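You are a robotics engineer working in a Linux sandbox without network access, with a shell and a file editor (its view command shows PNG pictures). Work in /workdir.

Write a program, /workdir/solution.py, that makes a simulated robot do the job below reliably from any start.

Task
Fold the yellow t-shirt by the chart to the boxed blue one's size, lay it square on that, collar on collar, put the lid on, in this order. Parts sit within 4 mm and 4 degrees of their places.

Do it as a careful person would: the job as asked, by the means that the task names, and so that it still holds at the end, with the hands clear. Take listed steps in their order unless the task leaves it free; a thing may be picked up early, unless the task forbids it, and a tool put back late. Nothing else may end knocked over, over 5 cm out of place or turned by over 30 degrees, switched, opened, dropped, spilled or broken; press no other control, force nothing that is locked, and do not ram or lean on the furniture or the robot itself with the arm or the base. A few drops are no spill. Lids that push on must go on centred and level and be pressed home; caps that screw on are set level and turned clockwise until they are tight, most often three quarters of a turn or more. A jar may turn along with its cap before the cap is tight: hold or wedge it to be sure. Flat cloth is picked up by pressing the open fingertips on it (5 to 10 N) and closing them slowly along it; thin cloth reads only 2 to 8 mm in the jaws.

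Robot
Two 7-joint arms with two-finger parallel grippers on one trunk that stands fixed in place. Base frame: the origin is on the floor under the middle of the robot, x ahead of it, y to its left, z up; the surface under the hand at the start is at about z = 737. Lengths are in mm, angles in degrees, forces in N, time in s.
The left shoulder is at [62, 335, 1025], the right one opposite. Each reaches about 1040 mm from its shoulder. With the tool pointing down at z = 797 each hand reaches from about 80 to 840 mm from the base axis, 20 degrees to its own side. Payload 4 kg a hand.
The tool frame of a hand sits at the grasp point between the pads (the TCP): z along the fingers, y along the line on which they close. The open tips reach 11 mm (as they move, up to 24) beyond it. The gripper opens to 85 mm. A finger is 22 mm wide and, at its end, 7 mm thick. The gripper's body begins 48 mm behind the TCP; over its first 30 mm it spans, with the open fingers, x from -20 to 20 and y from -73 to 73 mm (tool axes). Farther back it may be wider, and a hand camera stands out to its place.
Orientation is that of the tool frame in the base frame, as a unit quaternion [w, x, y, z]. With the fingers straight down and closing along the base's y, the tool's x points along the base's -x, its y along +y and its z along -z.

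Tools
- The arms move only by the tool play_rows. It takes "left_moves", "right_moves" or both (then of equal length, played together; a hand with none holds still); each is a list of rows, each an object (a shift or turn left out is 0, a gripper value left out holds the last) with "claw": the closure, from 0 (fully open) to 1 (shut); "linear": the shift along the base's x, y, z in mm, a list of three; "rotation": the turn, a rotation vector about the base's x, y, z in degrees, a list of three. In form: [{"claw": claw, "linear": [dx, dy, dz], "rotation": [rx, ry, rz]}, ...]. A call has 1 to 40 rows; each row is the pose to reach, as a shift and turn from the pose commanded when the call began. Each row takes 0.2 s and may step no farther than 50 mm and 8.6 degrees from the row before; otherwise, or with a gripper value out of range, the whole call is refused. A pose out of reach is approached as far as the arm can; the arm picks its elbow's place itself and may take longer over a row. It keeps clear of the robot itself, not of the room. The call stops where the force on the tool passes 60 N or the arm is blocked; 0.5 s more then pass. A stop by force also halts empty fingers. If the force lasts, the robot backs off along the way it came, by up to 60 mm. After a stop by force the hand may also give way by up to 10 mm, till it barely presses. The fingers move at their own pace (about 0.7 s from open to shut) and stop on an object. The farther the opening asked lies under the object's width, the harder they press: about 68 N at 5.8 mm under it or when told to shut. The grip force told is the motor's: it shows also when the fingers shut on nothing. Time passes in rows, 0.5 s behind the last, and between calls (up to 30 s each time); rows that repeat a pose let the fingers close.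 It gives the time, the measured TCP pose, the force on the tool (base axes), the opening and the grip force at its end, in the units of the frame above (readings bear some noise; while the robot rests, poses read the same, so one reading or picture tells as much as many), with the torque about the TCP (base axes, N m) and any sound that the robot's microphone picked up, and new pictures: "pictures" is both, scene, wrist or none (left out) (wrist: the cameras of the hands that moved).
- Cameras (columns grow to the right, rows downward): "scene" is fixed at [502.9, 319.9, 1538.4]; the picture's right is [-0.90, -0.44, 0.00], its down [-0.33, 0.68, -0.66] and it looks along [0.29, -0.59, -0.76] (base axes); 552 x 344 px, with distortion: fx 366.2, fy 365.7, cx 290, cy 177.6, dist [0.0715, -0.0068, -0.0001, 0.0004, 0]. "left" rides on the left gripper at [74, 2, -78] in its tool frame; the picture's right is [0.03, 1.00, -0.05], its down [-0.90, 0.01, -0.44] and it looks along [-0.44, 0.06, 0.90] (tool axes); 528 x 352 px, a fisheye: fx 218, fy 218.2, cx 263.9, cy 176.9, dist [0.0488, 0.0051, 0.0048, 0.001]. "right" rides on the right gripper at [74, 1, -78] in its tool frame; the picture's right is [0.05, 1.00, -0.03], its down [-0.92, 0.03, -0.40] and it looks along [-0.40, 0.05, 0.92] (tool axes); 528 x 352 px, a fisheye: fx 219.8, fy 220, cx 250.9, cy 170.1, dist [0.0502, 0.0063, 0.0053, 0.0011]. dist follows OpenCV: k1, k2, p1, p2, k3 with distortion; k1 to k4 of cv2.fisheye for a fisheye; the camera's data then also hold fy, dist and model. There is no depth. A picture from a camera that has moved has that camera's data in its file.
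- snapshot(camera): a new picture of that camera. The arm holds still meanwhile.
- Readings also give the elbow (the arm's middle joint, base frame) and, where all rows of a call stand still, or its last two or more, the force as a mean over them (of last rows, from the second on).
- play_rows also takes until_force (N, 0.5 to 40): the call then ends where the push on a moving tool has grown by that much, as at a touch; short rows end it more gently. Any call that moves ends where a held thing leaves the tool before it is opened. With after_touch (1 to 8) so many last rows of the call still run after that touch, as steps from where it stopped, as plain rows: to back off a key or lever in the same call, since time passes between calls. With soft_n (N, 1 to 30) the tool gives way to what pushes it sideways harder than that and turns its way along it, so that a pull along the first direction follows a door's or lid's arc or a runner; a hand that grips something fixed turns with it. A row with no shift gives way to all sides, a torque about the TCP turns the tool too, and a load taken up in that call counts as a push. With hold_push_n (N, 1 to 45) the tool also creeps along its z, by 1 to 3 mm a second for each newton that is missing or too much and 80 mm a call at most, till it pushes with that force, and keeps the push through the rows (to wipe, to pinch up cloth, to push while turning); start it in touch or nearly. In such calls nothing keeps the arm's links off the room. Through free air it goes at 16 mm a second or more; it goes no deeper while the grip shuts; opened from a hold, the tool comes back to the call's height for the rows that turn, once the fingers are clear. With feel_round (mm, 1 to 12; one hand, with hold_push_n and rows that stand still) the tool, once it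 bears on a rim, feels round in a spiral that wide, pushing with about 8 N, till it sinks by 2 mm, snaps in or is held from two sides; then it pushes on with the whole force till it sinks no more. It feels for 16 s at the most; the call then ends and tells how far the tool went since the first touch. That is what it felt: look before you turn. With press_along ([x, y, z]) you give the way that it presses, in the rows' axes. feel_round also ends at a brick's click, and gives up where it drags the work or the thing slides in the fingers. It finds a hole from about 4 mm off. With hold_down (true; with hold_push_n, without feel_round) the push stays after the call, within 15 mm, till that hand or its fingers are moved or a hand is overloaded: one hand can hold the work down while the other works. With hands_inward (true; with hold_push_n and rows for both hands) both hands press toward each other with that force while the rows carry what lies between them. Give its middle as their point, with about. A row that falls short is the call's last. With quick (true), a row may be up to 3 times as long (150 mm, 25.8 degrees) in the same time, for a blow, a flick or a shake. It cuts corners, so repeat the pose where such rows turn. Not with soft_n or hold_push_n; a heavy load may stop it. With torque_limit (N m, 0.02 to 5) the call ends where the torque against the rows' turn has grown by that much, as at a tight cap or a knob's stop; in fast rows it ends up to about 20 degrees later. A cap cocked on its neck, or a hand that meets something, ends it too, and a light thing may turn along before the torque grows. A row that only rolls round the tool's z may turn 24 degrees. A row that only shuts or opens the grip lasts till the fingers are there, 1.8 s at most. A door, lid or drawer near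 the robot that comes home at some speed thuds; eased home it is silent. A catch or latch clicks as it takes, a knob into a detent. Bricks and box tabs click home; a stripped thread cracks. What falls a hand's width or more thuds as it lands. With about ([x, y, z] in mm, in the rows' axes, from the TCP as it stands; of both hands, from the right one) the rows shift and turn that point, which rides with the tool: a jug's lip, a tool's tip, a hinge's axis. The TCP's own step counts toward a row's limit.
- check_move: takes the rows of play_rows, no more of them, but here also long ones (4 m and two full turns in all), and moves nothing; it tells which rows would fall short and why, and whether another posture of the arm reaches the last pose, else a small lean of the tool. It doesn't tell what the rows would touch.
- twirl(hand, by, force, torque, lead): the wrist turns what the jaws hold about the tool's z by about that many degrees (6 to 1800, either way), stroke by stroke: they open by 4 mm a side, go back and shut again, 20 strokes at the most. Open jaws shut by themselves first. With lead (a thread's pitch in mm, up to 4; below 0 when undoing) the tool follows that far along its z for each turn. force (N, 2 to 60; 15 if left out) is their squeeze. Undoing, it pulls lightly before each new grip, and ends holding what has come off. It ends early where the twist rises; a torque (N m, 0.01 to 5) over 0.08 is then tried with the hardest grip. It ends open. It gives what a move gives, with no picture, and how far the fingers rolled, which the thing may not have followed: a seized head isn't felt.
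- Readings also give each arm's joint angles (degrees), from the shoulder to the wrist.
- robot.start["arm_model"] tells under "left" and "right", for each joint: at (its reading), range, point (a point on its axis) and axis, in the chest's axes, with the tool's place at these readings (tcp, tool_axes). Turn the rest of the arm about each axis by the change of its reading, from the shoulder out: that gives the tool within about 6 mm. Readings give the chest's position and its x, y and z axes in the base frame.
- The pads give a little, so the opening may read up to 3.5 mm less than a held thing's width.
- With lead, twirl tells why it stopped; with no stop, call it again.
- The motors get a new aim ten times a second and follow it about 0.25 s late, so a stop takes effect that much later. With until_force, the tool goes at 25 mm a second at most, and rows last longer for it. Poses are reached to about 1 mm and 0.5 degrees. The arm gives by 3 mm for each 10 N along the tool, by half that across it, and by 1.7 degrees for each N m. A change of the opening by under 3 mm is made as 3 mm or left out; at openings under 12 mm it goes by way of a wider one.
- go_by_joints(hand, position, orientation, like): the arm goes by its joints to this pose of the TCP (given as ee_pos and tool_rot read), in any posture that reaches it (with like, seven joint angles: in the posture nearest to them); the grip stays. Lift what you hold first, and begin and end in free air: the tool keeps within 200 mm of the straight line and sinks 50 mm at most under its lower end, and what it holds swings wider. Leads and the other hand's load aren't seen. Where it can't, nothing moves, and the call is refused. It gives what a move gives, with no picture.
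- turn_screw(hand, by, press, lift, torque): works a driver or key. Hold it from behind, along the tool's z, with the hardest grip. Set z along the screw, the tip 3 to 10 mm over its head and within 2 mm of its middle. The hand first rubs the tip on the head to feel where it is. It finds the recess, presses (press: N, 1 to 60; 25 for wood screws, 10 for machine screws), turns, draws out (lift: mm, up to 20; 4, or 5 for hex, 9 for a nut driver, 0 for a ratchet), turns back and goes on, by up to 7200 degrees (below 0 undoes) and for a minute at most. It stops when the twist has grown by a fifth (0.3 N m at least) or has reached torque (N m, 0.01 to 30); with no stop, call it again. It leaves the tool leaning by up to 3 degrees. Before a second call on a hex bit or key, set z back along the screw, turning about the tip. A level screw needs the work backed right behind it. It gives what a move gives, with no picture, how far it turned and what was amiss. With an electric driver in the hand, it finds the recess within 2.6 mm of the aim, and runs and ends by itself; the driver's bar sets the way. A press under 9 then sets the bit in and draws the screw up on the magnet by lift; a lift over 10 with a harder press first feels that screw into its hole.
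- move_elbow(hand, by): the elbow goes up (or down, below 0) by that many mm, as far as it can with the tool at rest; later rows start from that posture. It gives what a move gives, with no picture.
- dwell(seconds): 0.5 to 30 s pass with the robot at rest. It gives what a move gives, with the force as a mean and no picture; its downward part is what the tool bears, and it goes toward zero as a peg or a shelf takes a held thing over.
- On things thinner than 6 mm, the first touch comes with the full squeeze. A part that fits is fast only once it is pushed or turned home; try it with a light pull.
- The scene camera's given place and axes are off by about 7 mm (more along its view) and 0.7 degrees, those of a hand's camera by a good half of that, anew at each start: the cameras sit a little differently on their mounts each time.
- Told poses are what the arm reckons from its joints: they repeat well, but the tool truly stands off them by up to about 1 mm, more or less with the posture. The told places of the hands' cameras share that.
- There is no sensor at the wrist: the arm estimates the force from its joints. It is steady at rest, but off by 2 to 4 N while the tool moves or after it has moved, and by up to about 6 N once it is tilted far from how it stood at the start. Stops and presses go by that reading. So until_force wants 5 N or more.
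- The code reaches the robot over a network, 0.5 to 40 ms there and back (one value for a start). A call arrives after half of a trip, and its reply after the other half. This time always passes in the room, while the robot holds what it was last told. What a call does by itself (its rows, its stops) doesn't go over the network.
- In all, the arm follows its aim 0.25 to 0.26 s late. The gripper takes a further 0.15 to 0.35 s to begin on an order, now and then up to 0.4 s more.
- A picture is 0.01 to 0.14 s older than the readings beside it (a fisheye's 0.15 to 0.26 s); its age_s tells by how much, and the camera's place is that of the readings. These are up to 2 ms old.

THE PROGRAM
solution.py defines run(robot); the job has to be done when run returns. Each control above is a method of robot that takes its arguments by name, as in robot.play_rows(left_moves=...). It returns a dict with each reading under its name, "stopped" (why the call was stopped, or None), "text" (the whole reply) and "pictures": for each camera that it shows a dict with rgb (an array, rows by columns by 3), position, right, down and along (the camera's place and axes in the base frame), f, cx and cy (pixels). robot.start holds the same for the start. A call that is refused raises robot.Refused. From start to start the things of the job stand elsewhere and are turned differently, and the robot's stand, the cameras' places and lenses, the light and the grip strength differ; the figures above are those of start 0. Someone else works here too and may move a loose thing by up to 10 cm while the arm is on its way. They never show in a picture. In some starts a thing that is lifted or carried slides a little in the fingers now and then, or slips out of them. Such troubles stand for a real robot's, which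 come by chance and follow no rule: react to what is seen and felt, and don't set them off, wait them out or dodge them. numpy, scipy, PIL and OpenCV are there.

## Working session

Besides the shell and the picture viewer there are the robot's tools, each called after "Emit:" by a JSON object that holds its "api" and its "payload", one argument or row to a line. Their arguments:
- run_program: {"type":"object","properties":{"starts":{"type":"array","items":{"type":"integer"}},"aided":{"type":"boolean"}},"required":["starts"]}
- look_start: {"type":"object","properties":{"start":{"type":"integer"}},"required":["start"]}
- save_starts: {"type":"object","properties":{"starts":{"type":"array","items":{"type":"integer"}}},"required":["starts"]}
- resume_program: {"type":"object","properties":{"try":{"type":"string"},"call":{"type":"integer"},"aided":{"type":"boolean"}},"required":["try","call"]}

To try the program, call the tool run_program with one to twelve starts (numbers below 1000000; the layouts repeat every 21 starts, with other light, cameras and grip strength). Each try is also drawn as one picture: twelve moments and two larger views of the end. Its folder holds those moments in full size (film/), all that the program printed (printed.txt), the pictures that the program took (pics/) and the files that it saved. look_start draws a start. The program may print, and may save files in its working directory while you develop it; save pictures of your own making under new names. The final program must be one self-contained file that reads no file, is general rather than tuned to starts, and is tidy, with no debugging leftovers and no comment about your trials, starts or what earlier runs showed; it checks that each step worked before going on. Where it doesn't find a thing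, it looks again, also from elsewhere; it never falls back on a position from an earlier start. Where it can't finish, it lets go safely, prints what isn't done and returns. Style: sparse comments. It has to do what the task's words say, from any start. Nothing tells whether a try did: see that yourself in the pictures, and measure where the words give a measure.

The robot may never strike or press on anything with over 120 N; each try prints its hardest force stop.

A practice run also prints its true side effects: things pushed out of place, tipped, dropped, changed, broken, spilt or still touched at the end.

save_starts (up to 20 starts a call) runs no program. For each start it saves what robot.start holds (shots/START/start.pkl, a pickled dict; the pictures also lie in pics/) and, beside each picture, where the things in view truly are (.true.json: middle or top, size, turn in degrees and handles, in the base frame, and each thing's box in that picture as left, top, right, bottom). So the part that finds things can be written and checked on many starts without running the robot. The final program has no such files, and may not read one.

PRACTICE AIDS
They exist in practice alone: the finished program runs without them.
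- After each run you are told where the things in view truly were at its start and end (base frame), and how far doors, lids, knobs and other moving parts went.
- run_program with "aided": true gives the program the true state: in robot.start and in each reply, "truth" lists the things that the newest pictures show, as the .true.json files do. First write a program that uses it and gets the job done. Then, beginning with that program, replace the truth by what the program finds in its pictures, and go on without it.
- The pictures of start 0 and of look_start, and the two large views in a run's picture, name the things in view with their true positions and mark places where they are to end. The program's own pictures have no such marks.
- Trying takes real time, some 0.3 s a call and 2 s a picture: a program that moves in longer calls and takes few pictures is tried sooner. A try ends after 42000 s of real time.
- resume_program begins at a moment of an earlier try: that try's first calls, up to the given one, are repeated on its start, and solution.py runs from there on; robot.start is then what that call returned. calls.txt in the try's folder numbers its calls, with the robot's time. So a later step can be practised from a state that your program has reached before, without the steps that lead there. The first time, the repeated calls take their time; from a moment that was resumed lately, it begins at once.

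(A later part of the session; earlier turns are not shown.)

Emit:
{"api": "run_program", "payload": {
  "starts": [0,1,2,4,8,10,12,13,15,17,18,20],
  "aided": true
}}

```text
start 0: the program ran to its end; ended at 170 s after 103 calls; force stops 0; side effects: baby tee on the floor; picture: runs/024_start0/film.png
truly, at the start (base frame, mm): yellow baby t-shirt middle [732.0, 55.0, 740.0], its own corners (two of the hem, then the upper outer ends) [[552.0, -65.0, 748.0], [552.0, 187.0, 741.0], [824.0, 262.0, 740.0], [809.0, -155.0, 738.0]], the middle of its top edge [891.0, 51.0, 739.0], 100% lying open; white bow lid middle [622.0, -568.0, 789.0], turned -85.0 degrees; folded blue baby t-shirt middle [659.0, -270.0, 754.0]; baby gift box middle [661.0, -269.0, 757.0], turned -94.0 degrees
truly, at the end (base frame, mm): yellow baby t-shirt middle [493.0, 12.0, 10.0], its own corners (two of the hem, then the upper outer ends) [[373.0, -38.0, 5.0], [378.0, 111.0, 6.0], [509.0, -12.0, 14.0], [491.0, 51.0, 13.0]], the middle of its top edge [465.0, 25.0, 9.0], 32% lying open; white bow lid middle [622.0, -568.0, 789.0], turned -85.0 degrees; folded blue baby t-shirt middle [659.0, -270.0, 754.0]; baby gift box middle [661.0, -269.0, 757.0], turned -94.0 degrees
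Stopped: the yellow t-shirt is not in sight. Not done: lay it on the blue one, put the lid on.

start 1: the program ran to its end; ended at 190 s after 114 calls; force stops 0; side effects: baby tee on the floor; picture: runs/024_start1/film.png
truly, at the start (base frame, mm): yellow baby t-shirt middle [722.0, -58.0, 745.0], its own corners (two of the hem, then the upper outer ends) [[508.0, -138.0, 744.0], [691.0, -34.0, 767.0], [851.0, 131.0, 745.0], [752.0, -275.0, 744.0]], the middle of its top edge [873.0, -89.0, 743.0], 94% lying open; white bow lid middle [684.0, -649.0, 792.0], turned -117.0 degrees; folded blue baby t-shirt middle [593.0, -373.0, 758.0]; baby gift box middle [595.0, -372.0, 761.0], turned -101.0 degrees
truly, at the end (base frame, mm): yellow baby t-shirt middle [472.0, 11.0, 15.0], its own corners (two of the hem, then the upper outer ends) [[338.0, 20.0, 9.0], [381.0, 123.0, 14.0], [474.0, -29.0, 21.0], [486.0, 46.0, 18.0]], the middle of its top edge [460.0, 37.0, 14.0], 31% lying open; white bow lid middle [684.0, -649.0, 792.0], turned -117.0 degrees; folded blue baby t-shirt middle [593.0, -373.0, 758.0]; baby gift box middle [595.0, -372.0, 761.0], turned -101.0 degrees
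Stopped: the yellow t-shirt is not in sight. Not done: lay it on the blue one, put the lid on.

start 2: the program ran to its end; ended at 201 s after 125 calls; force stops 0; side effects: baby tee on the floor; picture: runs/024_start2/film.png
truly, at the start (base frame, mm): yellow baby t-shirt middle [742.0, 72.0, 738.0], its own corners (two of the hem, then the upper outer ends) [[558.0, -49.0, 736.0], [572.0, 220.0, 738.0], [856.0, 256.0, 737.0], [829.0, -127.0, 736.0]], the middle of its top edge [877.0, 37.0, 736.0], 96% lying open; white bow lid middle [703.0, -567.0, 787.0], turned -81.0 degrees
truly, at the end (base frame, mm): yellow baby t-shirt middle [514.0, -1.0, 5.0], its own corners (two of the hem, then the upper outer ends) [[411.0, -43.0, 3.0], [412.0, 51.0, 2.0], [523.0, -37.0, 7.0], [498.0, 34.0, 8.0]], the middle of its top edge [451.0, -9.0, 0.0], 29% lying open; white bow lid middle [703.0, -567.0, 787.0], turned -81.0 degrees; folded blue baby t-shirt middle [752.0, -285.0, 751.0]; baby gift box middle [753.0, -283.0, 755.0], turned -72.0 degrees
Stopped: the yellow t-shirt is not in sight. Not done: lay it on the blue one, put the lid on.

start 4: the program ran to its end; ended at 201 s after 125 calls; force stops 0; side effects: baby tee on the floor; picture: runs/024_start4/film.png
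truly, at the start (base frame, mm): yellow baby t-shirt middle [687.0, 188.0, 749.0], its own corners (two of the hem, then the upper outer ends) [[554.0, 56.0, 748.0], [493.0, 303.0, 750.0], [754.0, 404.0, 749.0], [790.0, -12.0, 749.0]], the middle of its top edge [846.0, 202.0, 748.0], 100% lying open; white bow lid middle [708.0, -449.0, 798.0], turned -107.0 degrees
truly, at the end (base frame, mm): yellow baby t-shirt middle [464.0, 62.0, 19.0], its own corners (two of the hem, then the upper outer ends) [[370.0, 9.0, 18.0], [350.0, 93.0, 17.0], [485.0, 8.0, 22.0], [440.0, 96.0, 16.0]], the middle of its top edge [406.0, 35.0, 17.0], 28% lying open; white bow lid middle [708.0, -449.0, 798.0], turned -107.0 degrees; folded blue baby t-shirt middle [748.0, -183.0, 763.0]; baby gift box middle [750.0, -182.0, 767.0], turned -95.0 degrees
Stopped: the yellow t-shirt is not in sight. Not done: lay it on the blue one, put the lid on.

start 8: the program ran to its end; ended at 165 s after 103 calls; force stops 0; side effects: baby tee on the floor; picture: runs/024_start8/film.png
truly, at the start (base frame, mm): yellow baby t-shirt middle [706.0, 47.0, 733.0], its own corners (two of the hem, then the upper outer ends) [[510.0, -66.0, 733.0], [540.0, 201.0, 735.0], [817.0, 245.0, 734.0], [769.0, -171.0, 734.0]], the middle of its top edge [865.0, 29.0, 732.0], 100% lying open; white bow lid middle [624.0, -597.0, 783.0], turned -52.0 degrees; folded blue baby t-shirt middle [663.0, -306.0, 747.0]; baby gift box middle [665.0, -305.0, 751.0], turned -98.0 degrees
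truly, at the end (base frame, mm): yellow baby t-shirt middle [471.0, -20.0, 3.0], its own corners (two of the hem, then the upper outer ends) [[346.0, -66.0, 8.0], [371.0, 65.0, 5.0], [478.0, -58.0, 10.0], [473.0, 15.0, -5.0]], the middle of its top edge [440.0, -30.0, -1.0], 30% lying open; white bow lid middle [624.0, -597.0, 783.0], turned -52.0 degrees; folded blue baby t-shirt middle [663.0, -306.0, 747.0]; baby gift box middle [665.0, -305.0, 751.0], turned -98.0 degrees
Stopped: the yellow t-shirt is not in sight. Not done: lay it on the blue one, put the lid on.

start 10: the program ran to its end; ended at 196 s after 121 calls; force stops 0; side effects: baby tee on the floor; picture: runs/024_start10/film.png
truly, at the start (base frame, mm): yellow baby t-shirt middle [702.0, 106.0, 737.0], its own corners (two of the hem, then the upper outer ends) [[520.0, -21.0, 735.0], [525.0, 248.0, 739.0], [760.0, 186.0, 766.0], [790.0, -96.0, 736.0]], the middle of its top edge [863.0, 110.0, 735.0], 97% lying open; white bow lid middle [758.0, -484.0, 786.0], turned -102.0 degrees; folded blue baby t-shirt middle [646.0, -237.0, 750.0]; baby gift box middle [648.0, -236.0, 754.0], turned -89.0 degrees
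truly, at the end (base frame, mm): yellow baby t-shirt middle [469.0, 31.0, 6.0], its own corners (two of the hem, then the upper outer ends) [[358.0, 8.0, 9.0], [373.0, 114.0, 8.0], [467.0, -13.0, 10.0], [453.0, 68.0, 9.0]], the middle of its top edge [404.0, 22.0, 7.0], 30% lying open; white bow lid middle [758.0, -484.0, 786.0], turned -102.0 degrees; folded blue baby t-shirt middle [646.0, -237.0, 750.0]; baby gift box middle [648.0, -236.0, 754.0], turned -89.0 degrees
Stopped: the yellow t-shirt is not in sight. Not done: lay it on the blue one, put the lid on.

start 12: the program ran to its end; ended at 168 s after 103 calls; force stops 0; side effects: baby tee on the floor; picture: runs/024_start12/film.png
truly, at the start (base frame, mm): yellow baby t-shirt middle [737.0, 105.0, 752.0], its own corners (two of the hem, then the upper outer ends) [[552.0, -26.0, 752.0], [559.0, 243.0, 754.0], [830.0, 312.0, 753.0], [820.0, -107.0, 753.0]], the middle of its top edge [898.0, 101.0, 751.0], 100% lying open; white bow lid middle [736.0, -530.0, 803.0], turned -76.0 degrees
truly, at the end (base frame, mm): yellow baby t-shirt middle [478.0, 10.0, 22.0], its own corners (two of the hem, then the upper outer ends) [[355.0, -31.0, 24.0], [366.0, 78.0, 24.0], [489.0, -40.0, 24.0], [472.0, 48.0, 21.0]], the middle of its top edge [432.0, 13.0, 15.0], 31% lying open; white bow lid middle [736.0, -530.0, 803.0], turned -76.0 degrees; folded blue baby t-shirt middle [751.0, -244.0, 766.0]; baby gift box middle [753.0, -243.0, 770.0], turned -86.0 degrees
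Stopped: the yellow t-shirt is not in sight. Not done: lay it on the blue one, put the lid on.

start 13: the program ran to its end; ended at 199 s after 121 calls; force stops 0; side effects: baby tee on the floor; picture: runs/024_start13/film.png
truly, at the start (base frame, mm): yellow baby t-shirt middle [733.0, -98.0, 749.0], its own corners (two of the hem, then the upper outer ends) [[606.0, -91.0, 754.0], [584.0, 70.0, 750.0], [864.0, 83.0, 748.0], [768.0, -323.0, 748.0]], the middle of its top edge [888.0, -137.0, 747.0], 100% lying open; white bow lid middle [529.0, -688.0, 795.0], turned -103.0 degrees; folded blue baby t-shirt middle [657.0, -458.0, 762.0]; baby gift box middle [659.0, -457.0, 765.0], turned -99.0 degrees
truly, at the end (base frame, mm): yellow baby t-shirt middle [509.0, -16.0, 17.0], its own corners (two of the hem, then the upper outer ends) [[390.0, -54.0, 21.0], [416.0, 74.0, 24.0], [491.0, -59.0, 24.0], [511.0, 37.0, 21.0]], the middle of its top edge [452.0, 15.0, 13.0], 32% lying open; white bow lid middle [529.0, -688.0, 795.0], turned -103.0 degrees; folded blue baby t-shirt middle [657.0, -458.0, 762.0]; baby gift box middle [659.0, -457.0, 765.0], turned -99.0 degrees
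Stopped: the yellow t-shirt is not in sight. Not done: lay it on the blue one, put the lid on.

start 15: the program ran to its end; ended at 205 s after 125 calls; force stops 0; side effects: baby tee on the floor; picture: runs/024_start15/film.png
truly, at the start (base frame, mm): yellow baby t-shirt middle [705.0, 144.0, 735.0], its own corners (two of the hem, then the upper outer ends) [[534.0, -3.0, 733.0], [518.0, 266.0, 736.0], [787.0, 347.0, 734.0], [822.0, -30.0, 734.0]], the middle of its top edge [854.0, 142.0, 736.0], 98% lying open; white bow lid middle [735.0, -464.0, 784.0], turned -76.0 degrees
truly, at the end (base frame, mm): yellow baby t-shirt middle [449.0, 7.0, 5.0], its own corners (two of the hem, then the upper outer ends) [[339.0, -72.0, 7.0], [327.0, 51.0, 5.0], [457.0, -32.0, 17.0], [440.0, 39.0, 6.0]], the middle of its top edge [412.0, -5.0, -1.0], 31% lying open; white bow lid middle [735.0, -464.0, 784.0], turned -76.0 degrees; folded blue baby t-shirt middle [693.0, -225.0, 748.0]; baby gift box middle [694.0, -223.0, 752.0], turned -76.0 degrees
Stopped: the yellow t-shirt is not in sight. Not done: lay it on the blue one, put the lid on.

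start 17: the program ran to its end; ended at 183 s after 115 calls; force stops 0; side effects: baby tee on the floor; picture: runs/024_start17/film.png
truly, at the start (base frame, mm): yellow baby t-shirt middle [732.0, -78.0, 751.0], its own corners (two of the hem, then the upper outer ends) [[522.0, -161.0, 750.0], [592.0, 99.0, 752.0], [873.0, 99.0, 751.0], [771.0, -264.0, 759.0]], the middle of its top edge [885.0, -122.0, 750.0], 100% lying open; white bow lid middle [630.0, -701.0, 800.0], turned -98.0 degrees; folded blue baby t-shirt middle [589.0, -412.0, 764.0]; baby gift box middle [591.0, -412.0, 768.0], turned -114.0 degrees
truly, at the end (base frame, mm): yellow baby t-shirt middle [488.0, 4.0, 22.0], its own corners (two of the hem, then the upper outer ends) [[368.0, -18.0, 22.0], [391.0, 97.0, 30.0], [480.0, -28.0, 29.0], [499.0, 34.0, 27.0]], the middle of its top edge [458.0, 54.0, 26.0], 31% lying open; white bow lid middle [630.0, -701.0, 800.0], turned -98.0 degrees; folded blue baby t-shirt middle [589.0, -412.0, 764.0]; baby gift box middle [591.0, -412.0, 768.0], turned -114.0 degrees
Stopped: the yellow t-shirt is not in sight. Not done: lay it on the blue one, put the lid on.

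start 18: the program ran to its end; ended at 186 s after 115 calls; force stops 0; side effects: baby tee on the floor; picture: runs/024_start18/film.png
truly, at the start (base frame, mm): yellow baby t-shirt middle [727.0, -62.0, 749.0], its own corners (two of the hem, then the upper outer ends) [[676.0, -111.0, 770.0], [571.0, 93.0, 761.0], [851.0, 122.0, 748.0], [755.0, -284.0, 746.0]], the middle of its top edge [874.0, -98.0, 747.0], 92% lying open; white bow lid middle [570.0, -663.0, 796.0], turned -95.0 degrees; folded blue baby t-shirt middle [567.0, -366.0, 762.0]; baby gift box middle [569.0, -365.0, 765.0], turned -106.0 degrees
truly, at the end (base frame, mm): yellow baby t-shirt middle [491.0, 15.0, 18.0], its own corners (two of the hem, then the upper outer ends) [[371.0, -63.0, 27.0], [373.0, 96.0, 28.0], [486.0, -4.0, 26.0], [483.0, 59.0, 16.0]], the middle of its top edge [459.0, 71.0, 24.0], 34% lying open; white bow lid middle [570.0, -663.0, 796.0], turned -95.0 degrees; folded blue baby t-shirt middle [567.0, -366.0, 762.0]; baby gift box middle [569.0, -365.0, 765.0], turned -106.0 degrees
Stopped: the yellow t-shirt is not in sight. Not done: lay it on the blue one, put the lid on.

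start 20: the program ran to its end; ended at 199 s after 127 calls; force stops 0; side effects: baby tee on the floor; picture: runs/024_start20/film.png
truly, at the start (base frame, mm): yellow baby t-shirt middle [643.0, -275.0, 751.0], its own corners (two of the hem, then the upper outer ends) [[425.0, -286.0, 749.0], [572.0, -61.0, 752.0], [671.0, -210.0, 761.0], [612.0, -495.0, 750.0]], the middle of its top edge [784.0, -356.0, 749.0], 92% lying open; white bow lid middle [276.0, -769.0, 799.0], turned -159.0 degrees; folded blue baby t-shirt middle [456.0, -555.0, 764.0]; baby gift box middle [458.0, -555.0, 768.0], turned -121.0 degrees
truly, at the end (base frame, mm): yellow baby t-shirt middle [456.0, -149.0, 19.0], its own corners (two of the hem, then the upper outer ends) [[342.0, -115.0, 15.0], [421.0, -12.0, 21.0], [455.0, -196.0, 26.0], [469.0, -116.0, 13.0]], the middle of its top edge [404.0, -127.0, 13.0], 31% lying open; white bow lid middle [276.0, -769.0, 799.0], turned -159.0 degrees; folded blue baby t-shirt middle [456.0, -555.0, 764.0]; baby gift box middle [458.0, -555.0, 768.0], turned -121.0 degrees
Stopped: the yellow t-shirt is not in sight. Not done: lay it on the blue one, put the lid on.
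```

```bash
cd /workdir; grep -n "fold_hem" runs/024_start0/log.txt | head; awk '/>>> fold_hem/,0' runs/024_start0/log.txt | cut -c1-330 | head -70
```

```text
137:#58 >>> fold_hem
164:#69 === fold_hem -> None
#58 >>> fold_hem
#59 [258s t=98.7] travel:629 stop=None
       left [430.2 369.8 997. ] F [0.2, -0.9, -1.0] o 85.1 0.1 q [-25  13 -23 102   6  66   0]
       right [ 626.5   68.2 1039.4] F [-0.5, -0.9, 0.8] o 85.1 0.0 q [ 28  50 -32  38  32  84 -50]
#61 snap {'camera': 'right'} [[[728.0, 84.0, 744.0], [[886.0, 148.0, 742.0], [553.0, 166.0, 739.0], [548.0, 17.0, 740.0], [882.0, 9.0, 745.0]], 764.0, [[554.0, 56.0, 755.0], [558.0, 128.0, 752.0], [804.0, 59.0, 754.0], [816.0, 119.0, 756.0]], 0.54, [888.0, 77.0, 739.0]]] [([622.0, -568.0, 789.0], -85.0, 0), ([661.0, -269.0, 757.
#61 === fit_rectangle -> (F([721.1  86.4 743.8], -1.8), ([343.3, 156.7]))
plan 50 1.38 {'left': [(-13, 0), (-16, 1), (-19, -10), (-24, 9)], 'right': [(-13, 0), (-16, 2), (-23, 10), (-36, -10)]}
#61 can True
#62 [263s t=104.7] come_down:665 stop=None
       left [559.7 149.1 818.6] F [0.5, 0.8, -0.7] o 39.5 0.0 q [  8  43  -7  90 -11  45 -93]
       right [555.1  35.1 819.1] F [-1.0, -2.1, -0.3] o 40.3 0.0 q [  20   51  -21   75    7   49 -129]
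#64 snap {'camera': 'left'} [[[728.0, 84.0, 744.0], [[886.0, 148.0, 742.0], [553.0, 166.0, 739.0], [548.0, 17.0, 740.0], [882.0, 9.0, 745.0]], 764.0, [[554.0, 56.0, 755.0], [558.0, 128.0, 752.0], [804.0, 59.0, 754.0], [816.0, 119.0, 756.0]], 0.54, [888.0, 77.0, 739.0]]] [([622.0, -568.0, 789.0], -85.0, 0), ([661.0, -269.0, 757.0
#65 snap {'camera': 'right'} [[[728.0, 84.0, 744.0], [[886.0, 148.0, 742.0], [553.0, 166.0, 739.0], [548.0, 17.0, 740.0], [882.0, 9.0, 745.0]], 764.0, [[554.0, 56.0, 755.0], [558.0, 128.0, 752.0], [804.0, 59.0, 754.0], [816.0, 119.0, 756.0]], 0.54, [888.0, 77.0, 739.0]]] [([622.0, -568.0, 789.0], -85.0, 0), ([661.0, -269.0, 757.
#65 === has_moved -> False
#65 === has_moved -> False
#66 [281s t=108.9] come_down:669 stop=None
       left [561.6 149.1 763.6] F [0.7, -0.1, 7.9] o 40.0 0.5 q [  8  48  -7  92 -12  37 -91]
       right [557.2  34.7 764.5] F [-0.3, -0.7, 7.3] o 40.9 1.8 q [  20   56  -20   77    9   42 -129]
#67 [316s t=110.9] pinch:832 stop=None
       left [579.9 148.5 765.7] F [-2.3, -0.6, 8.3] o 3.6 25.3 q [  8  50  -7  88 -12  40 -91]
       right [577.1  35.3 766.7] F [-2.4, 0.0, 8.3] o 3.1 67.6 q [  20   58  -20   72    9   45 -128]
#68 [368s t=114.6] turn_over:853 stop=None
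       left [681.8 149.6 783.3] F [0.8, 0.6, -0.9] o 3.6 24.8 q [  1  64 -10  54 -15  67 -88]
       right [678.   22.1 784.9] F [-0.6, -2.5, 0.0] o 3.1 67.4 q [   4   72  -36   50    0   57 -109]
#69 [393s t=117.1] release:845 stop=None
       left [711.8 149.4 832.5] F [0.0, 1.2, -0.5] o 29.7 0.0 q [  2  66  -9  40 -15  78 -92]
       right [707.3  21.3 832.6] F [-1.0, 0.1, 1.1] o 30.0 0.0 q [   6   72  -34   37   -1   68 -110]
#69 === fold_hem -> None
#69 >>> lay_in
#70 [394s t=119.2] withdraw:623 stop=None
       left [663.8 212.8 926. ] F [-0.1, 1.1, -2.0] o 29.7 0.0 q [ -5  52 -12  53 -14  80 -89]
       right [663.6 -51.  926.2] F [-1.3, -1.7, 0.2] o 30.0 0.0 q [  -4   58  -38   54   -2   68 -110]
#71 [396s t=123.1] travel:629 stop=None
       left [430.7 370.  996.9] F [1.4, -1.1, -0.3] o 85.1 0.0 q [-29  14 -29 102   7  66  -1]
       right [ 600.2 -262.7  952.7] F [0.1, -0.3, 0.4] o 85.1 0.0 q [-19  39 -47  83  35  65 -38]
#73 snap {'camera': 'right'} [[[618.0, 90.0, 750.0], [[704.0, 159.0, 755.0], [549.0, 167.0, 761.0], [551.0, 16.0, 759.0], [709.0, 24.0, 754.0]], 774.0, [[717.0, 55.0, 742.0], [711.0, 136.0, 742.0], [618.0, 67.0, 752.0], [630.0, 128.0, 751.0]], 0.27, [700.0, 86.0, 739.0]]] [([622.0, -568.0, 789.0], -85.0, 0), ([661.0, -269.0, 757
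#73 === find_box -> F([ 662.5 -268.3  777.8], -4.2)
#73 >>> pick_up
#74 [400s t=127.2] travel:629 stop=None
       left [430.5 370.2 996.9] F [0.8, -0.6, -0.6] o 85.1 0.0 q [-29  14 -29 102   7  66  -1]
       right [560.7  91.4 936.9] F [0.3, -0.4, -1.1] o 85.1 0.1 q [ 28  54 -40  52  39  79 -62]
#76 snap {'camera': 'right'} [[[618.0, 90.0, 750.0], [[704.0, 159.0, 755.0], [549.0, 167.0, 761.0], [551.0, 16.0, 759.0], [709.0, 24.0, 754.0]], 774.0, [[717.0, 55.0, 742.0], [711.0, 136.0, 742.0], [618.0, 67.0, 752.0], [630.0, 128.0, 751.0]], 0.27, [700.0, 86.0, 739.0]]] [([622.0, -568.0, 789.0], -85.0, 0), ([661.0, -269.0, 757
#76 === fit_rectangle -> (F([624.2  91.2 750.8], 1.0), ([165.2, 151.6]))
#76 === find_edge -> F([517.6  98.9 736.8], -4.1)
overhang -24.55
#76 >>> slide
#77 [412s t=132.4] slide:923 stop=None
       left [657.1  92.1 788.3] F [0.1, 0.5, -0.6] o 70.3 0.1 q [ 13  62 -22  56  21  66 -34]
       right [ 429.9 -369.4  997. ] F [-1.1, -1.7, 0.2] o 85.1 0.0 q [-50  21 -59 102  19  68 -14]
#78 [439s t=134.5] slide:924 stop=stopped in row 1 (left hand): the force on the tool changed by as much as was asked; the commanded pose now lies on the row's line, as far along as the tool got
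       left [658.   91.9 762.4] F [1.1, -0.9, 2.2] o 70.3 1.1 q [ 13  64 -21  57  22  63 -34]
#79 [466s t=136.5] slide:925 stop=None
       left [569.8  10.1 762.5] F [1.1, 0.6, 2.7] o 70.3 1.0 q [ 22  58 -20  70  21  55 -46]
#79 === slide -> None
#80 [484s t=138.0] withdraw:623 stop=None
       left [527.9  86.5 926.8] F [0.4, -0.7, -1.1] o 70.3 0.1 q [ 13  38 -25  79  16  66 -41]
#81 [490s t=141.1] travel:629 stop=None
       left [429.3 370.8 995.9] F [1.0, 0.0, -1.5] o 85.1 0.1 q [-26  13 -24 102   6  65   0]
       right [476.    8.2 936.8] F [-2.1, 0.2, -0.9] o 85.1 0.0 q [ 17  39 -45  84  37  66 -68]
#83 snap {'camera': 'right'} [[[531.0, 8.0, 742.0], [[619.0, 75.0, 751.0], [469.0, 84.0, 719.0], [471.0, -67.0, 723.0], [620.0, -55.0, 750.0]], 770.0, [[626.0, -25.0, 742.0], [621.0, 49.0, 742.0], [528.0, -15.0, 751.0], [541.0, 46.0, 749.0]], 0.24, [611.0, 4.0, 739.0]]] [([622.0, -568.0, 789.0], -85.0, 0), ([661.0, -269.0, 757.0
#83 === fit_rectangle -> (F([544.9   9.7 750.8], -0.1), ([144.2, 150.2]))
#83 === find_edge -> F([511.4  12.1 736.8], -4.1)
overhang 38.36
#83 >>> slide
#84 [494s t=146.2] slide:923 stop=None
       left [587.6  10.1 786.8] F [0.9, 1.1, -0.3] o 70.3 0.1 q [ 22  58 -21  65  20  60 -44]
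       right [ 429.8 -369.5  996.6] F [-1.7, -2.4, 0.2] o 85.1 0.0 q [-51  21 -59 102  19  68 -14]
#85 [515s t=148.4] slide:924 stop=stopped in row 1 (left hand): the force on the tool changed by as much as was asked; the commanded pose now lies on the row's line, as far along as the tool got
       left [587.4   9.1 761.5] F [-0.6, 1.7, 1.8] o 70.3 0.9 q [ 22  60 -20  66  21  58 -44]
#86 [528s t=149.3] slide:925 stop=None
```

View /workdir/runs/024_start0/film.png

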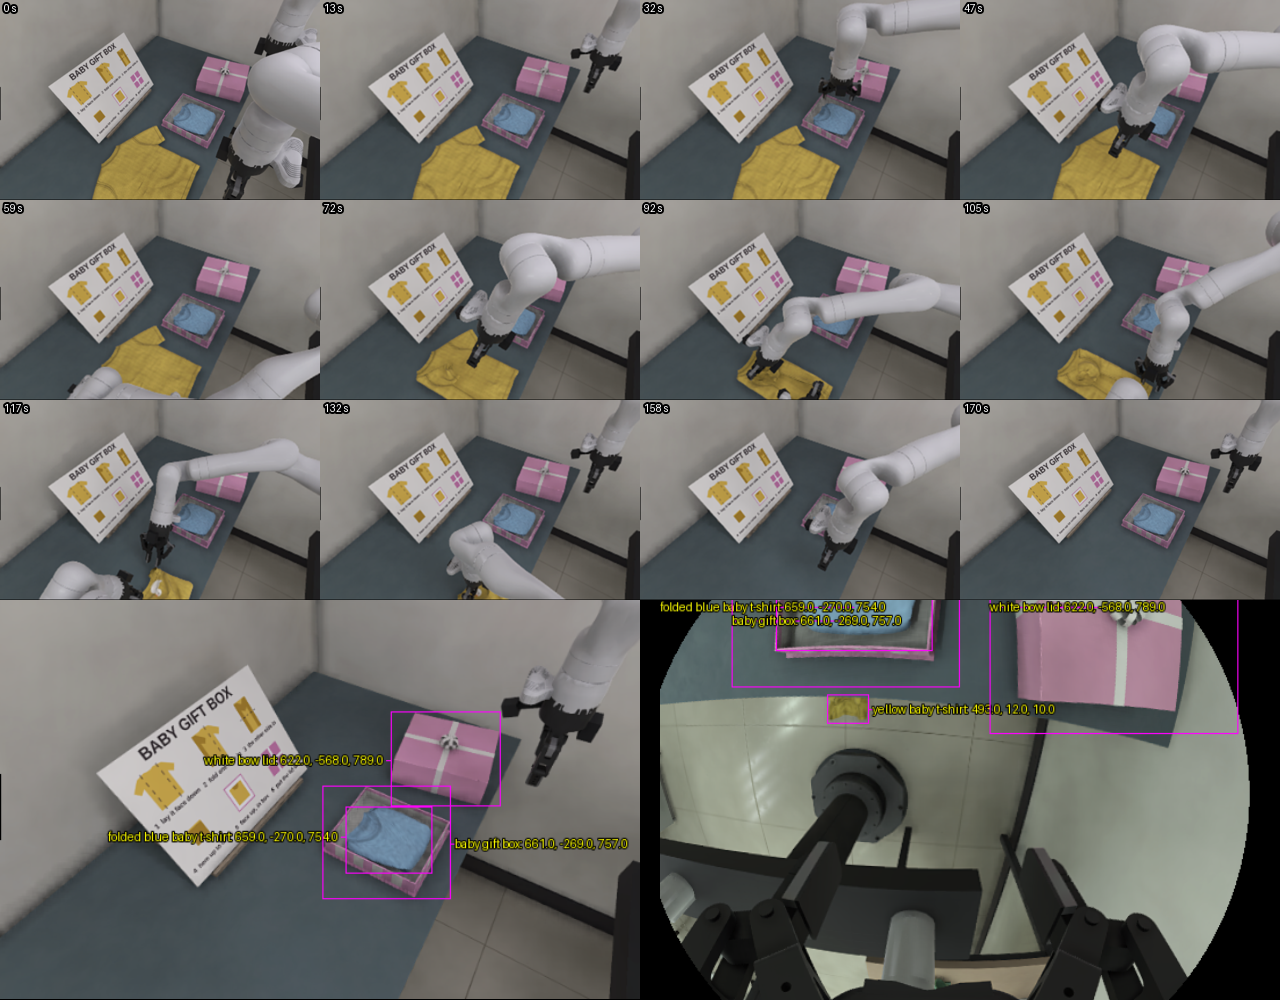

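```bash
cd /workdir; sed -n '/def slide/,/def lay_in/p' src/old/c019.py; grep -n OVERHANG src/old/a019.py; for r in runs/019_start* runs/024_start*; do echo $r; awk '/>>> pick_up/,/>>> clamp|EXC/' $r/log.txt | grep -E "overhang|snap|fit_rect" | sed -E 's/snap \{[^}]*\}//; s/\], [0-9.]+, \[\[.*//' | head -9 | cut -c1-200; done
```

```text
    def slide(self, spot, shift):
        """Press the open fingertips on the folded shirt and slide it over the table."""
        p = at(spot, self.table + 2)
        plans = [best_tilts({hand: (p + s * shift, self.packet.yaw, 0, 0)}) for hand in SIDE for s in (0, 1)]
        tilts, _ = min((max(plans[i:i + 2], key=lambda plan: plan[1]) for i in (0, 2)), key=lambda plan: plan[1])
        (hand, tilt), = tilts.items()
        tcp, R = tips_on(p, tool(self.packet.yaw, *tilt), 70)
        self.arms.go({hand: [(tcp + 120 * UP, R, 70), (tcp + 33 * UP, R)], OTHER[hand]: [self.rest(OTHER[hand])]})
        self.arms.move({hand: [(tcp, R)]}, until_force=6)
        self.arms.move({hand: [(self.arms.aim[hand][0] + shift, None)]}, step=18)
        self.packet = Frame(self.packet.origin + shift, self.packet.yaw)

    def clamp(self, grip):
        """Take the overhanging fold by its faces and lift it till the packet hangs."""
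        def pose(u, v, height, roll):
            return tips_at(grip(u, v, height), tool(grip.yaw + 90, 0, -roll))

        way_in = [pose(-42, -60, 130, 30), pose(-47, 0, 70, 55), pose(-42, 0, 8, 76), pose(0, 0, 0, 76)]
        self.arms.move({"right": [pose(0, -60, 200, 0)]})
        self.arms.go_elbow_up("right", *way_in[0])
        if not self.arms.move({"right": way_in[1:]}):
            self.arms.move({"right": [(*pose(0, 0, 3 * k, 76), 85 - 85 * k / 4) for k in (1, 2, 3, 4, 4)]})
        if not self.arms.holds("right"):
            self.arms.move({"right": [(*step, 85) for step in way_in[::-1]]})
            return False
        self.arms.move({"right": [pose(23, 0, 70, 55), pose(48, -20, 130, 25), pose(48, -60, 215, 0)]}, step=30)
        return self.arms.holds("right")

    def pick_up(self):
        """Slide the packet's fold out over the table's edge and take it. Returns its length below the grip and in all."""
        for _ in range(8):
            cloth, size = self.see_packet(14, 140)
            if np.abs(size - self.pile_size).max() > 35:
                raise Trouble("the folded t-shirt is not the blue one's size")
            self.edge = find_edge(cloth.picture, self.edge.moved(80, self.edge.local(self.packet.origin)[1])) or self.edge
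            fold = self.level(self.packet.moved(-size[0] / 2), 0)
            overhang = -self.edge.local(fold.origin)[0]
            if abs(overhang - OVERHANG) > 8:
                aside = np.clip(min(fold.origin[1], cloth.room(cloth.outline).min() - 70), 0, 120)
                self.slide(fold(115), (overhang - OVERHANG) * self.edge.u - aside * self.edge.v)
            elif self.clamp(fold.moved(overhang - 8)):
                return size[0] - overhang + 8, size[0]
        raise Trouble("the folded t-shirt could not be taken up")

    def lay_in(self):
21:OVERHANG = 45.0
runs/019_start0
#78  [[[616.0, 88.0, 748.0], [[712.0, 151.0, 754.0], [544.0, 163.0, 751.0], [552.0, 13.0, 738.0], [707.0, 9.0, 759.0]
#78 === fit_rectangle -> (F([624.8  87.9 750.7], 1.3), ([167.3, 157.6]))
#85  [[[541.0, 8.0, 745.0], [[637.0, 70.0, 752.0], [472.0, 82.0, 733.0], [481.0, -68.0, 736.0], [632.0, -70.0, 757.0]
#85 === fit_rectangle -> (F([553.7   6.9 750.7], 0.3), ([159.4, 157.8]))
runs/019_start1
runs/019_start10
#93  [[[587.0, 148.0, 746.0], [[519.0, 225.0, 753.0], [516.0, 75.0, 739.0], [677.0, 75.0, 762.0], [672.0, 217.0, 755.0]
#93 === fit_rectangle -> (F([592.2 148.2 747.3], -0.4), ([163.2, 149.1]))
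#100  [[[515.0, 34.0, 744.0], [[447.0, 111.0, 744.0], [446.0, -40.0, 728.0], [605.0, -40.0, 762.0], [603.0, 102.0, 754.0]
#100 === fit_rectangle -> (F([521.8  33.3 747.3], -1.1), ([161.6, 148.6]))
runs/019_start11
#90  [[[568.0, -222.0, 751.0], [[689.0, -203.0, 763.0], [549.0, -122.0, 748.0], [471.0, -253.0, 748.0], [606.0, -334.0, 751.0]
#90 === fit_rectangle -> (F([ 575.2 -225.6  753.1], -31.4), ([170.6, 161.5]))
#97  [[[506.0, -183.0, 749.0], [[627.0, -165.0, 764.0], [486.0, -84.0, 749.0], [410.0, -215.0, 741.0], [544.0, -295.0, 752.0]
#97 === fit_rectangle -> (F([ 514.5 -187.   753.1], -31.6), ([167.7, 160.7]))
runs/019_start2
#98  [[[625.0, 136.0, 746.0], [[562.0, 212.0, 760.0], [545.0, 77.0, 753.0], [696.0, 52.0, 755.0], [724.0, 183.0, 752.0]
#98 === fit_rectangle -> (F([629.4 135.6 747.5], -7.3), ([163.5, 150.6]))
#105  [[[551.0, 20.0, 742.0], [[487.0, 95.0, 747.0], [474.0, -38.0, 729.0], [623.0, -67.0, 750.0], [650.0, 65.0, 752.0]
#105 === fit_rectangle -> (F([557.9  18.6 747.5], -7.7), ([157.1, 151.4]))
runs/019_start3
#80  [[[545.0, -208.0, 749.0], [[661.0, -189.0, 756.0], [522.0, -106.0, 741.0], [448.0, -229.0, 757.0], [585.0, -319.0, 757.0]
#80 === fit_rectangle -> (F([ 549.6 -210.5  748.8], -31.9), ([168.6, 158.6]))
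#87  [[[489.0, -174.0, 746.0], [[606.0, -154.0, 752.0], [467.0, -74.0, 732.0], [391.0, -195.0, 748.0], [529.0, -285.0, 759.0]
#87 === fit_rectangle -> (F([ 494.7 -178.   748.8], -32.5), ([167.6, 158.7]))
runs/019_start4
#87  [[[571.0, 183.0, 759.0], [[500.0, 253.0, 770.0], [513.0, 107.0, 769.0], [671.0, 115.0, 759.0], [656.0, 259.0, 755.0]
#87 === fit_rectangle -> (F([575.6 185.  759.5], 3.2), ([159.9, 146.5]))
#94  [[[512.0, 72.0, 757.0], [[440.0, 142.0, 760.0], [452.0, -3.0, 760.0], [611.0, 3.0, 754.0], [596.0, 148.0, 755.0]
#94 === fit_rectangle -> (F([518.3  74.  759.5], 2.8), ([155.3, 145.8]))
runs/019_start5
#87  [[[597.0, 66.0, 744.0], [[533.0, 147.0, 741.0], [518.0, 4.0, 755.0], [679.0, -15.0, 756.0], [701.0, 126.0, 751.0]
#87 === fit_rectangle -> (F([607.2  64.3 744.6], -6.6), ([167.5, 143.8]))
#94  [[[516.0, 0.0, 742.0], [[620.0, 61.0, 752.0], [454.0, 80.0, 730.0], [438.0, -62.0, 745.0], [602.0, -76.0, 748.0]
#94 === fit_rectangle -> (F([528.2  -1.5 744.6], -7.0), ([163.9, 143.1]))
runs/019_start6
#111  [[[599.0, 114.0, 756.0], [[693.0, 180.0, 759.0], [536.0, 192.0, 756.0], [534.0, 45.0, 766.0], [688.0, 39.0, 759.0]
#111 === fit_rectangle -> (F([605.3 113.8 756.6], -3.3), ([166.1, 148.6]))
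#118  [[[528.0, 13.0, 754.0], [[619.0, 83.0, 758.0], [464.0, 92.0, 756.0], [460.0, -55.0, 771.0], [617.0, -63.0, 759.0]
#118 === fit_rectangle -> (F([533.7  13.6 756.6], -3.7), ([161.4, 149.5]))
runs/019_start7
#91  [[[574.0, -230.0, 757.0], [[571.0, -132.0, 768.0], [472.0, -234.0, 751.0], [585.0, -351.0, 758.0], [691.0, -252.0, 752.0]
#91 === fit_rectangle -> (F([ 578.5 -237.9  757.4], -46.4), ([171.7, 159.7]))
#98  [[[512.0, -185.0, 754.0], [[508.0, -87.0, 764.0], [412.0, -190.0, 747.0], [522.0, -305.0, 757.0], [629.0, -208.0, 753.0]
#98 === fit_rectangle -> (F([ 518.1 -194.1  757.4], -45.0), ([168.6, 158.1]))
runs/019_start8
#78  [[[582.0, 78.0, 742.0], [[524.0, 163.0, 738.0], [503.0, 13.0, 750.0], [667.0, -4.0, 743.0], [679.0, 137.0, 753.0]
#78 === fit_rectangle -> (F([588.   76.4 744.8], -7.2), ([163.1, 155.2]))
#85  [[[513.0, 0.0, 739.0], [[609.0, 61.0, 749.0], [458.0, 84.0, 725.0], [436.0, -66.0, 733.0], [597.0, -83.0, 739.0]
#85 === fit_rectangle -> (F([519.9  -2.7 744.8], -8.0), ([154.5, 156. ]))
runs/019_start9
#114  [[[604.0, 56.0, 762.0], [[710.0, 105.0, 772.0], [553.0, 131.0, 771.0], [519.0, 8.0, 757.0], [686.0, -21.0, 751.0]
#114 === fit_rectangle -> (F([609.2  54.4 762.5], -13.7), ([166.9, 148. ]))
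#121  [[[521.0, -2.0, 760.0], [[626.0, 47.0, 772.0], [470.0, 73.0, 762.0], [441.0, -57.0, 759.0], [603.0, -79.0, 750.0]
#121 === fit_rectangle -> (F([527.2  -4.5 762.5], -13.3), ([164.6, 148.9]))
runs/024_start0
#76  [[[618.0, 90.0, 750.0], [[704.0, 159.0, 755.0], [549.0, 167.0, 761.0], [551.0, 16.0, 759.0], [709.0, 24.0, 754.0]
#76 === fit_rectangle -> (F([624.2  91.2 750.8], 1.0), ([165.2, 151.6]))
overhang -24.55
#83  [[[531.0, 8.0, 742.0], [[619.0, 75.0, 751.0], [469.0, 84.0, 719.0], [471.0, -67.0, 723.0], [620.0, -55.0, 750.0]
#83 === fit_rectangle -> (F([544.9   9.7 750.8], -0.1), ([144.2, 150.2]))
overhang 38.36
#90  [[[493.0, 12.0, 10.0], [[559.0, 80.0, 16.0], [378.0, 111.0, 6.0], [377.0, -65.0, 6.0], [548.0, -71.0, 6.0]
#93  [[[493.0, 12.0, 10.0], [[559.0, 80.0, 16.0], [378.0, 111.0, 6.0], [377.0, -65.0, 6.0], [548.0, -71.0, 6.0]
#96  [[[493.0, 12.0, 10.0], [[559.0, 80.0, 16.0], [378.0, 111.0, 6.0], [377.0, -65.0, 6.0], [548.0, -71.0, 6.0]
runs/024_start1
#86  [[[613.0, 1.0, 754.0], [[722.0, 45.0, 759.0], [560.0, 90.0, 752.0], [524.0, -50.0, 755.0], [685.0, -91.0, 754.0]
#86 === fit_rectangle -> (F([621.7  -1.7 755.5], -14.4), ([169.4, 143. ]))
overhang -26.50
#93  [[[527.0, 2.0, 747.0], [[483.0, 89.0, 723.0], [444.0, -50.0, 725.0], [598.0, -88.0, 751.0], [635.0, 47.0, 759.0]
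#93 === fit_rectangle -> (F([542.7  -2.2 755.5], -14.9), ([150.7, 141.9]))
overhang 38.76
#100  [[[472.0, 11.0, 15.0], [[386.0, 129.0, 3.0], [335.0, -15.0, 3.0], [499.0, -71.0, 25.0], [564.0, 46.0, 18.0]
#103  [[[472.0, 11.0, 15.0], [[386.0, 129.0, 3.0], [335.0, -15.0, 3.0], [499.0, -71.0, 25.0], [564.0, 46.0, 18.0]
#106  [[[472.0, 11.0, 15.0], [[386.0, 129.0, 3.0], [335.0, -15.0, 3.0], [499.0, -71.0, 25.0], [564.0, 46.0, 18.0]
runs/024_start10
#86  [[[585.0, 141.0, 747.0], [[512.0, 215.0, 743.0], [518.0, 70.0, 742.0], [656.0, 53.0, 739.0], [669.0, 216.0, 741.0]
#86 === fit_rectangle -> (F([590.  143.9 747.4], -1.2), ([166.8, 154.5]))
overhang -24.11
#93  [[[506.0, 40.0, 741.0], [[439.0, 114.0, 730.0], [438.0, -29.0, 735.0], [576.0, -47.0, 741.0], [586.0, 121.0, 740.0]
#93 === fit_rectangle -> (F([515.1  42.2 747.4], -2.3), ([156.8, 157.2]))
overhang 45.26
#100  [[[496.0, 32.0, 736.0], [[438.0, 106.0, 708.0], [434.0, -38.0, 713.0], [564.0, -54.0, 743.0], [573.0, 113.0, 740.0]
#100 === fit_rectangle -> (F([510.2  33.7 747.4], -2.1), ([139.7, 158.9]))
overhang 41.86
runs/024_start12
#76  [[[621.0, 142.0, 762.0], [[713.0, 210.0, 764.0], [553.0, 217.0, 770.0], [545.0, 74.0, 761.0], [713.0, 75.0, 764.0]
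#76 === fit_rectangle -> (F([630.4 142.4 763.7], -1.9), ([169.8, 145.7]))
overhang -22.61
#83  [[[539.0, 25.0, 755.0], [[629.0, 93.0, 763.0], [477.0, 99.0, 739.0], [471.0, -43.0, 733.0], [629.0, -42.0, 764.0]
#83 === fit_rectangle -> (F([554.7  25.5 763.7], -2.2), ([153.4, 146.1]))
overhang 40.90
#90  [[[478.0, 10.0, 22.0], [[378.0, 110.0, 17.0], [356.0, -54.0, 18.0], [539.0, -58.0, 27.0], [555.0, 71.0, 22.0]
#93  [[[478.0, 10.0, 22.0], [[378.0, 110.0, 17.0], [356.0, -54.0, 18.0], [539.0, -58.0, 27.0], [555.0, 71.0, 22.0]
#96  [[[478.0, 10.0, 22.0], [[378.0, 110.0, 17.0], [356.0, -54.0, 18.0], [539.0, -58.0, 27.0], [555.0, 71.0, 22.0]
runs/024_start13
#86  [[[629.0, -58.0, 759.0], [[578.0, 32.0, 758.0], [540.0, -106.0, 755.0], [684.0, -150.0, 777.0], [729.0, -14.0, 755.0]
#86 === fit_rectangle -> (F([633.  -62.3 759.3], -17.9), ([165.2, 148.6]))
overhang -27.55
#93  [[[545.0, -38.0, 752.0], [[501.0, 50.0, 729.0], [461.0, -88.0, 736.0], [598.0, -131.0, 777.0], [648.0, 0.0, 750.0]
#93 === fit_rectangle -> (F([555.2 -45.1 759.3], -19.2), ([151.6, 148.2]))
overhang 43.16
#100  [[[533.0, -34.0, 745.0], [[502.0, 50.0, 706.0], [460.0, -87.0, 711.0], [595.0, -119.0, 755.0], [632.0, 5.0, 750.0]
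#100 === fit_rectangle -> (F([547.5 -42.9 759.3], -18.7), ([135.4, 147.8]))
overhang 43.09
runs/024_start15
#96  [[[583.0, 151.0, 744.0], [[663.0, 232.0, 754.0], [505.0, 218.0, 748.0], [516.0, 76.0, 741.0], [673.0, 93.0, 744.0]
#96 === fit_rectangle -> (F([589.4 151.6 745.4], 4.1), ([163.3, 151.2]))
overhang -28.46
#103  [[[502.0, 35.0, 736.0], [[581.0, 115.0, 755.0], [433.0, 101.0, 710.0], [443.0, -40.0, 717.0], [595.0, -25.0, 746.0]
#103 === fit_rectangle -> (F([514.1  36.2 745.4], 2.6), ([146.5, 153. ]))
overhang 42.26
#110  [[[449.0, 7.0, 5.0], [[515.0, 82.0, 3.0], [330.0, 80.0, 2.0], [343.0, -81.0, 7.0], [512.0, -53.0, 4.0]
#113  [[[449.0, 7.0, 5.0], [[515.0, 82.0, 3.0], [330.0, 80.0, 2.0], [343.0, -81.0, 7.0], [512.0, -53.0, 4.0]
#116  [[[449.0, 7.0, 5.0], [[515.0, 82.0, 3.0], [330.0, 80.0, 2.0], [343.0, -81.0, 7.0], [512.0, -53.0, 4.0]
runs/024_start17
#86  [[[624.0, -43.0, 761.0], [[730.0, -7.0, 766.0], [578.0, 43.0, 753.0], [540.0, -93.0, 756.0], [696.0, -138.0, 765.0]
#86 === fit_rectangle -> (F([632.4 -47.1 761.7], -17.1), ([171.9, 150.5]))
overhang -27.01
#93  [[[542.0, -23.0, 754.0], [[502.0, 63.0, 742.0], [462.0, -74.0, 739.0], [610.0, -120.0, 759.0], [648.0, 12.0, 766.0]
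#93 === fit_rectangle -> (F([556.5 -29.2 761.7], -19.2), ([154.9, 150.4]))
overhang 42.24
#100  [[[488.0, 4.0, 22.0], [[573.0, 42.0, 19.0], [394.0, 104.0, 9.0], [367.0, -47.0, 10.0], [520.0, -86.0, 18.0]
#103  [[[488.0, 4.0, 22.0], [[573.0, 42.0, 19.0], [394.0, 104.0, 9.0], [367.0, -47.0, 10.0], [520.0, -86.0, 18.0]
#106  [[[488.0, 4.0, 22.0], [[573.0, 42.0, 19.0], [394.0, 104.0, 9.0], [367.0, -47.0, 10.0], [520.0, -86.0, 18.0]
runs/024_start18
#86  [[[613.0, -18.0, 758.0], [[705.0, 45.0, 752.0], [565.0, 72.0, 773.0], [526.0, -74.0, 751.0], [679.0, -122.0, 763.0]
#86 === fit_rectangle -> (F([618.6 -22.4 758.9], -14.3), ([167.4, 161.8]))
overhang -26.65
#93  [[[533.0, 4.0, 752.0], [[636.0, 49.0, 767.0], [484.0, 93.0, 745.0], [452.0, -56.0, 740.0], [598.0, -100.0, 764.0]
#93 === fit_rectangle -> (F([542.3  -3.2 758.9], -11.5), ([152.7, 162.8]))
overhang 43.57
#100  [[[491.0, 15.0, 18.0], [[569.0, 74.0, 15.0], [374.0, 103.0, 23.0], [374.0, -68.0, 20.0], [540.0, -74.0, 11.0]
#103  [[[491.0, 15.0, 18.0], [[569.0, 74.0, 15.0], [374.0, 103.0, 23.0], [374.0, -68.0, 20.0], [540.0, -74.0, 11.0]
#106  [[[491.0, 15.0, 18.0], [[569.0, 74.0, 15.0], [374.0, 103.0, 23.0], [374.0, -68.0, 20.0], [540.0, -74.0, 11.0]
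runs/024_start2
#96  [[[620.0, 139.0, 747.0], [[556.0, 221.0, 743.0], [539.0, 77.0, 744.0], [691.0, 55.0, 740.0], [706.0, 202.0, 762.0]
#96 === fit_rectangle -> (F([625.2 139.4 747.6], -7.7), ([163.7, 150.4]))
overhang -18.35
#103  [[[543.0, 22.0, 739.0], [[487.0, 103.0, 718.0], [478.0, -40.0, 712.0], [612.0, -62.0, 741.0], [628.0, 83.0, 762.0]
#103 === fit_rectangle -> (F([555.1  21.8 747.6], -7.4), ([144.4, 151.4]))
overhang 38.31
#110  [[[514.0, -1.0, 5.0], [[582.0, 72.0, 0.0], [418.0, 82.0, -4.0], [417.0, -77.0, -3.0], [582.0, -71.0, -3.0]
#113  [[[514.0, -1.0, 5.0], [[582.0, 72.0, 0.0], [418.0, 82.0, -4.0], [417.0, -77.0, -3.0], [582.0, -71.0, -3.0]
#116  [[[514.0, -1.0, 5.0], [[582.0, 72.0, 0.0], [418.0, 82.0, -4.0], [417.0, -77.0, -3.0], [582.0, -71.0, -3.0]
runs/024_start20
#96  [[[557.0, -210.0, 760.0], [[671.0, -180.0, 762.0], [530.0, -110.0, 760.0], [460.0, -235.0, 755.0], [585.0, -315.0, 750.0]
#96 === fit_rectangle -> (F([ 564.7 -212.8  761.6], -29.2), ([165.1, 147.9]))
overhang -27.67
#103  [[[487.0, -167.0, 754.0], [[597.0, -141.0, 765.0], [466.0, -74.0, 726.0], [395.0, -195.0, 742.0], [513.0, -270.0, 752.0]
#103 === fit_rectangle -> (F([ 498.2 -171.7  761.6], -31.7), ([147.1, 147.9]))
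overhang 39.67
#110  [[[456.0, -149.0, 19.0], [[431.0, -6.0, 9.0], [328.0, -147.0, 16.0], [471.0, -242.0, 12.0], [549.0, -123.0, 13.0]
#113  [[[456.0, -149.0, 19.0], [[431.0, -6.0, 9.0], [328.0, -147.0, 16.0], [471.0, -242.0, 12.0], [549.0, -123.0, 13.0]
#116  [[[456.0, -149.0, 19.0], [[431.0, -6.0, 9.0], [328.0, -147.0, 16.0], [471.0, -242.0, 12.0], [549.0, -123.0, 13.0]
runs/024_start4
#96  [[[574.0, 199.0, 760.0], [[505.0, 266.0, 769.0], [506.0, 131.0, 769.0], [653.0, 127.0, 750.0], [652.0, 271.0, 770.0]
#96 === fit_rectangle -> (F([578.6 199.9 759.3], 0.5), ([162.5, 139. ]))
overhang -27.44
#103  [[[501.0, 75.0, 753.0], [[428.0, 136.0, 743.0], [436.0, 9.0, 733.0], [579.0, 3.0, 752.0], [579.0, 150.0, 765.0]
#103 === fit_rectangle -> (F([511.5  76.2 759.3], 1.6), ([147.9, 139.1]))
overhang 42.62
#110  [[[464.0, 62.0, 19.0], [[514.0, 137.0, 16.0], [350.0, 126.0, 14.0], [380.0, -16.0, 18.0], [548.0, 10.0, 12.0]
#113  [[[464.0, 62.0, 19.0], [[514.0, 137.0, 16.0], [350.0, 126.0, 14.0], [380.0, -16.0, 18.0], [548.0, 10.0, 12.0]
#116  [[[464.0, 62.0, 19.0], [[514.0, 137.0, 16.0], [350.0, 126.0, 14.0], [380.0, -16.0, 18.0], [548.0, 10.0, 12.0]
runs/024_start8
#76  [[[585.0, 74.0, 743.0], [[525.0, 154.0, 748.0], [510.0, 10.0, 736.0], [669.0, 1.0, 750.0], [686.0, 139.0, 743.0]
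#76 === fit_rectangle -> (F([591.1  76.4 744.8], -8.6), ([163.4, 156.5]))
overhang -19.06
#83  [[[500.0, -4.0, 734.0], [[451.0, 76.0, 716.0], [432.0, -67.0, 717.0], [582.0, -77.0, 748.0], [598.0, 62.0, 739.0]
#83 === fit_rectangle -> (F([513.9  -2.3 744.8], -10.2), ([137.9, 156.1]))
overhang 35.38
#90  [[[471.0, -20.0, 3.0], [[379.0, 88.0, -8.0], [346.0, -78.0, -2.0], [512.0, -93.0, 10.0], [551.0, 36.0, -3.0]
#93  [[[471.0, -20.0, 3.0], [[379.0, 88.0, -8.0], [346.0, -78.0, -2.0], [512.0, -93.0, 10.0], [551.0, 36.0, -3.0]
#96  [[[471.0, -20.0, 3.0], [[379.0, 88.0, -8.0], [346.0, -78.0, -2.0], [512.0, -93.0, 10.0], [551.0, 36.0, -3.0]
```

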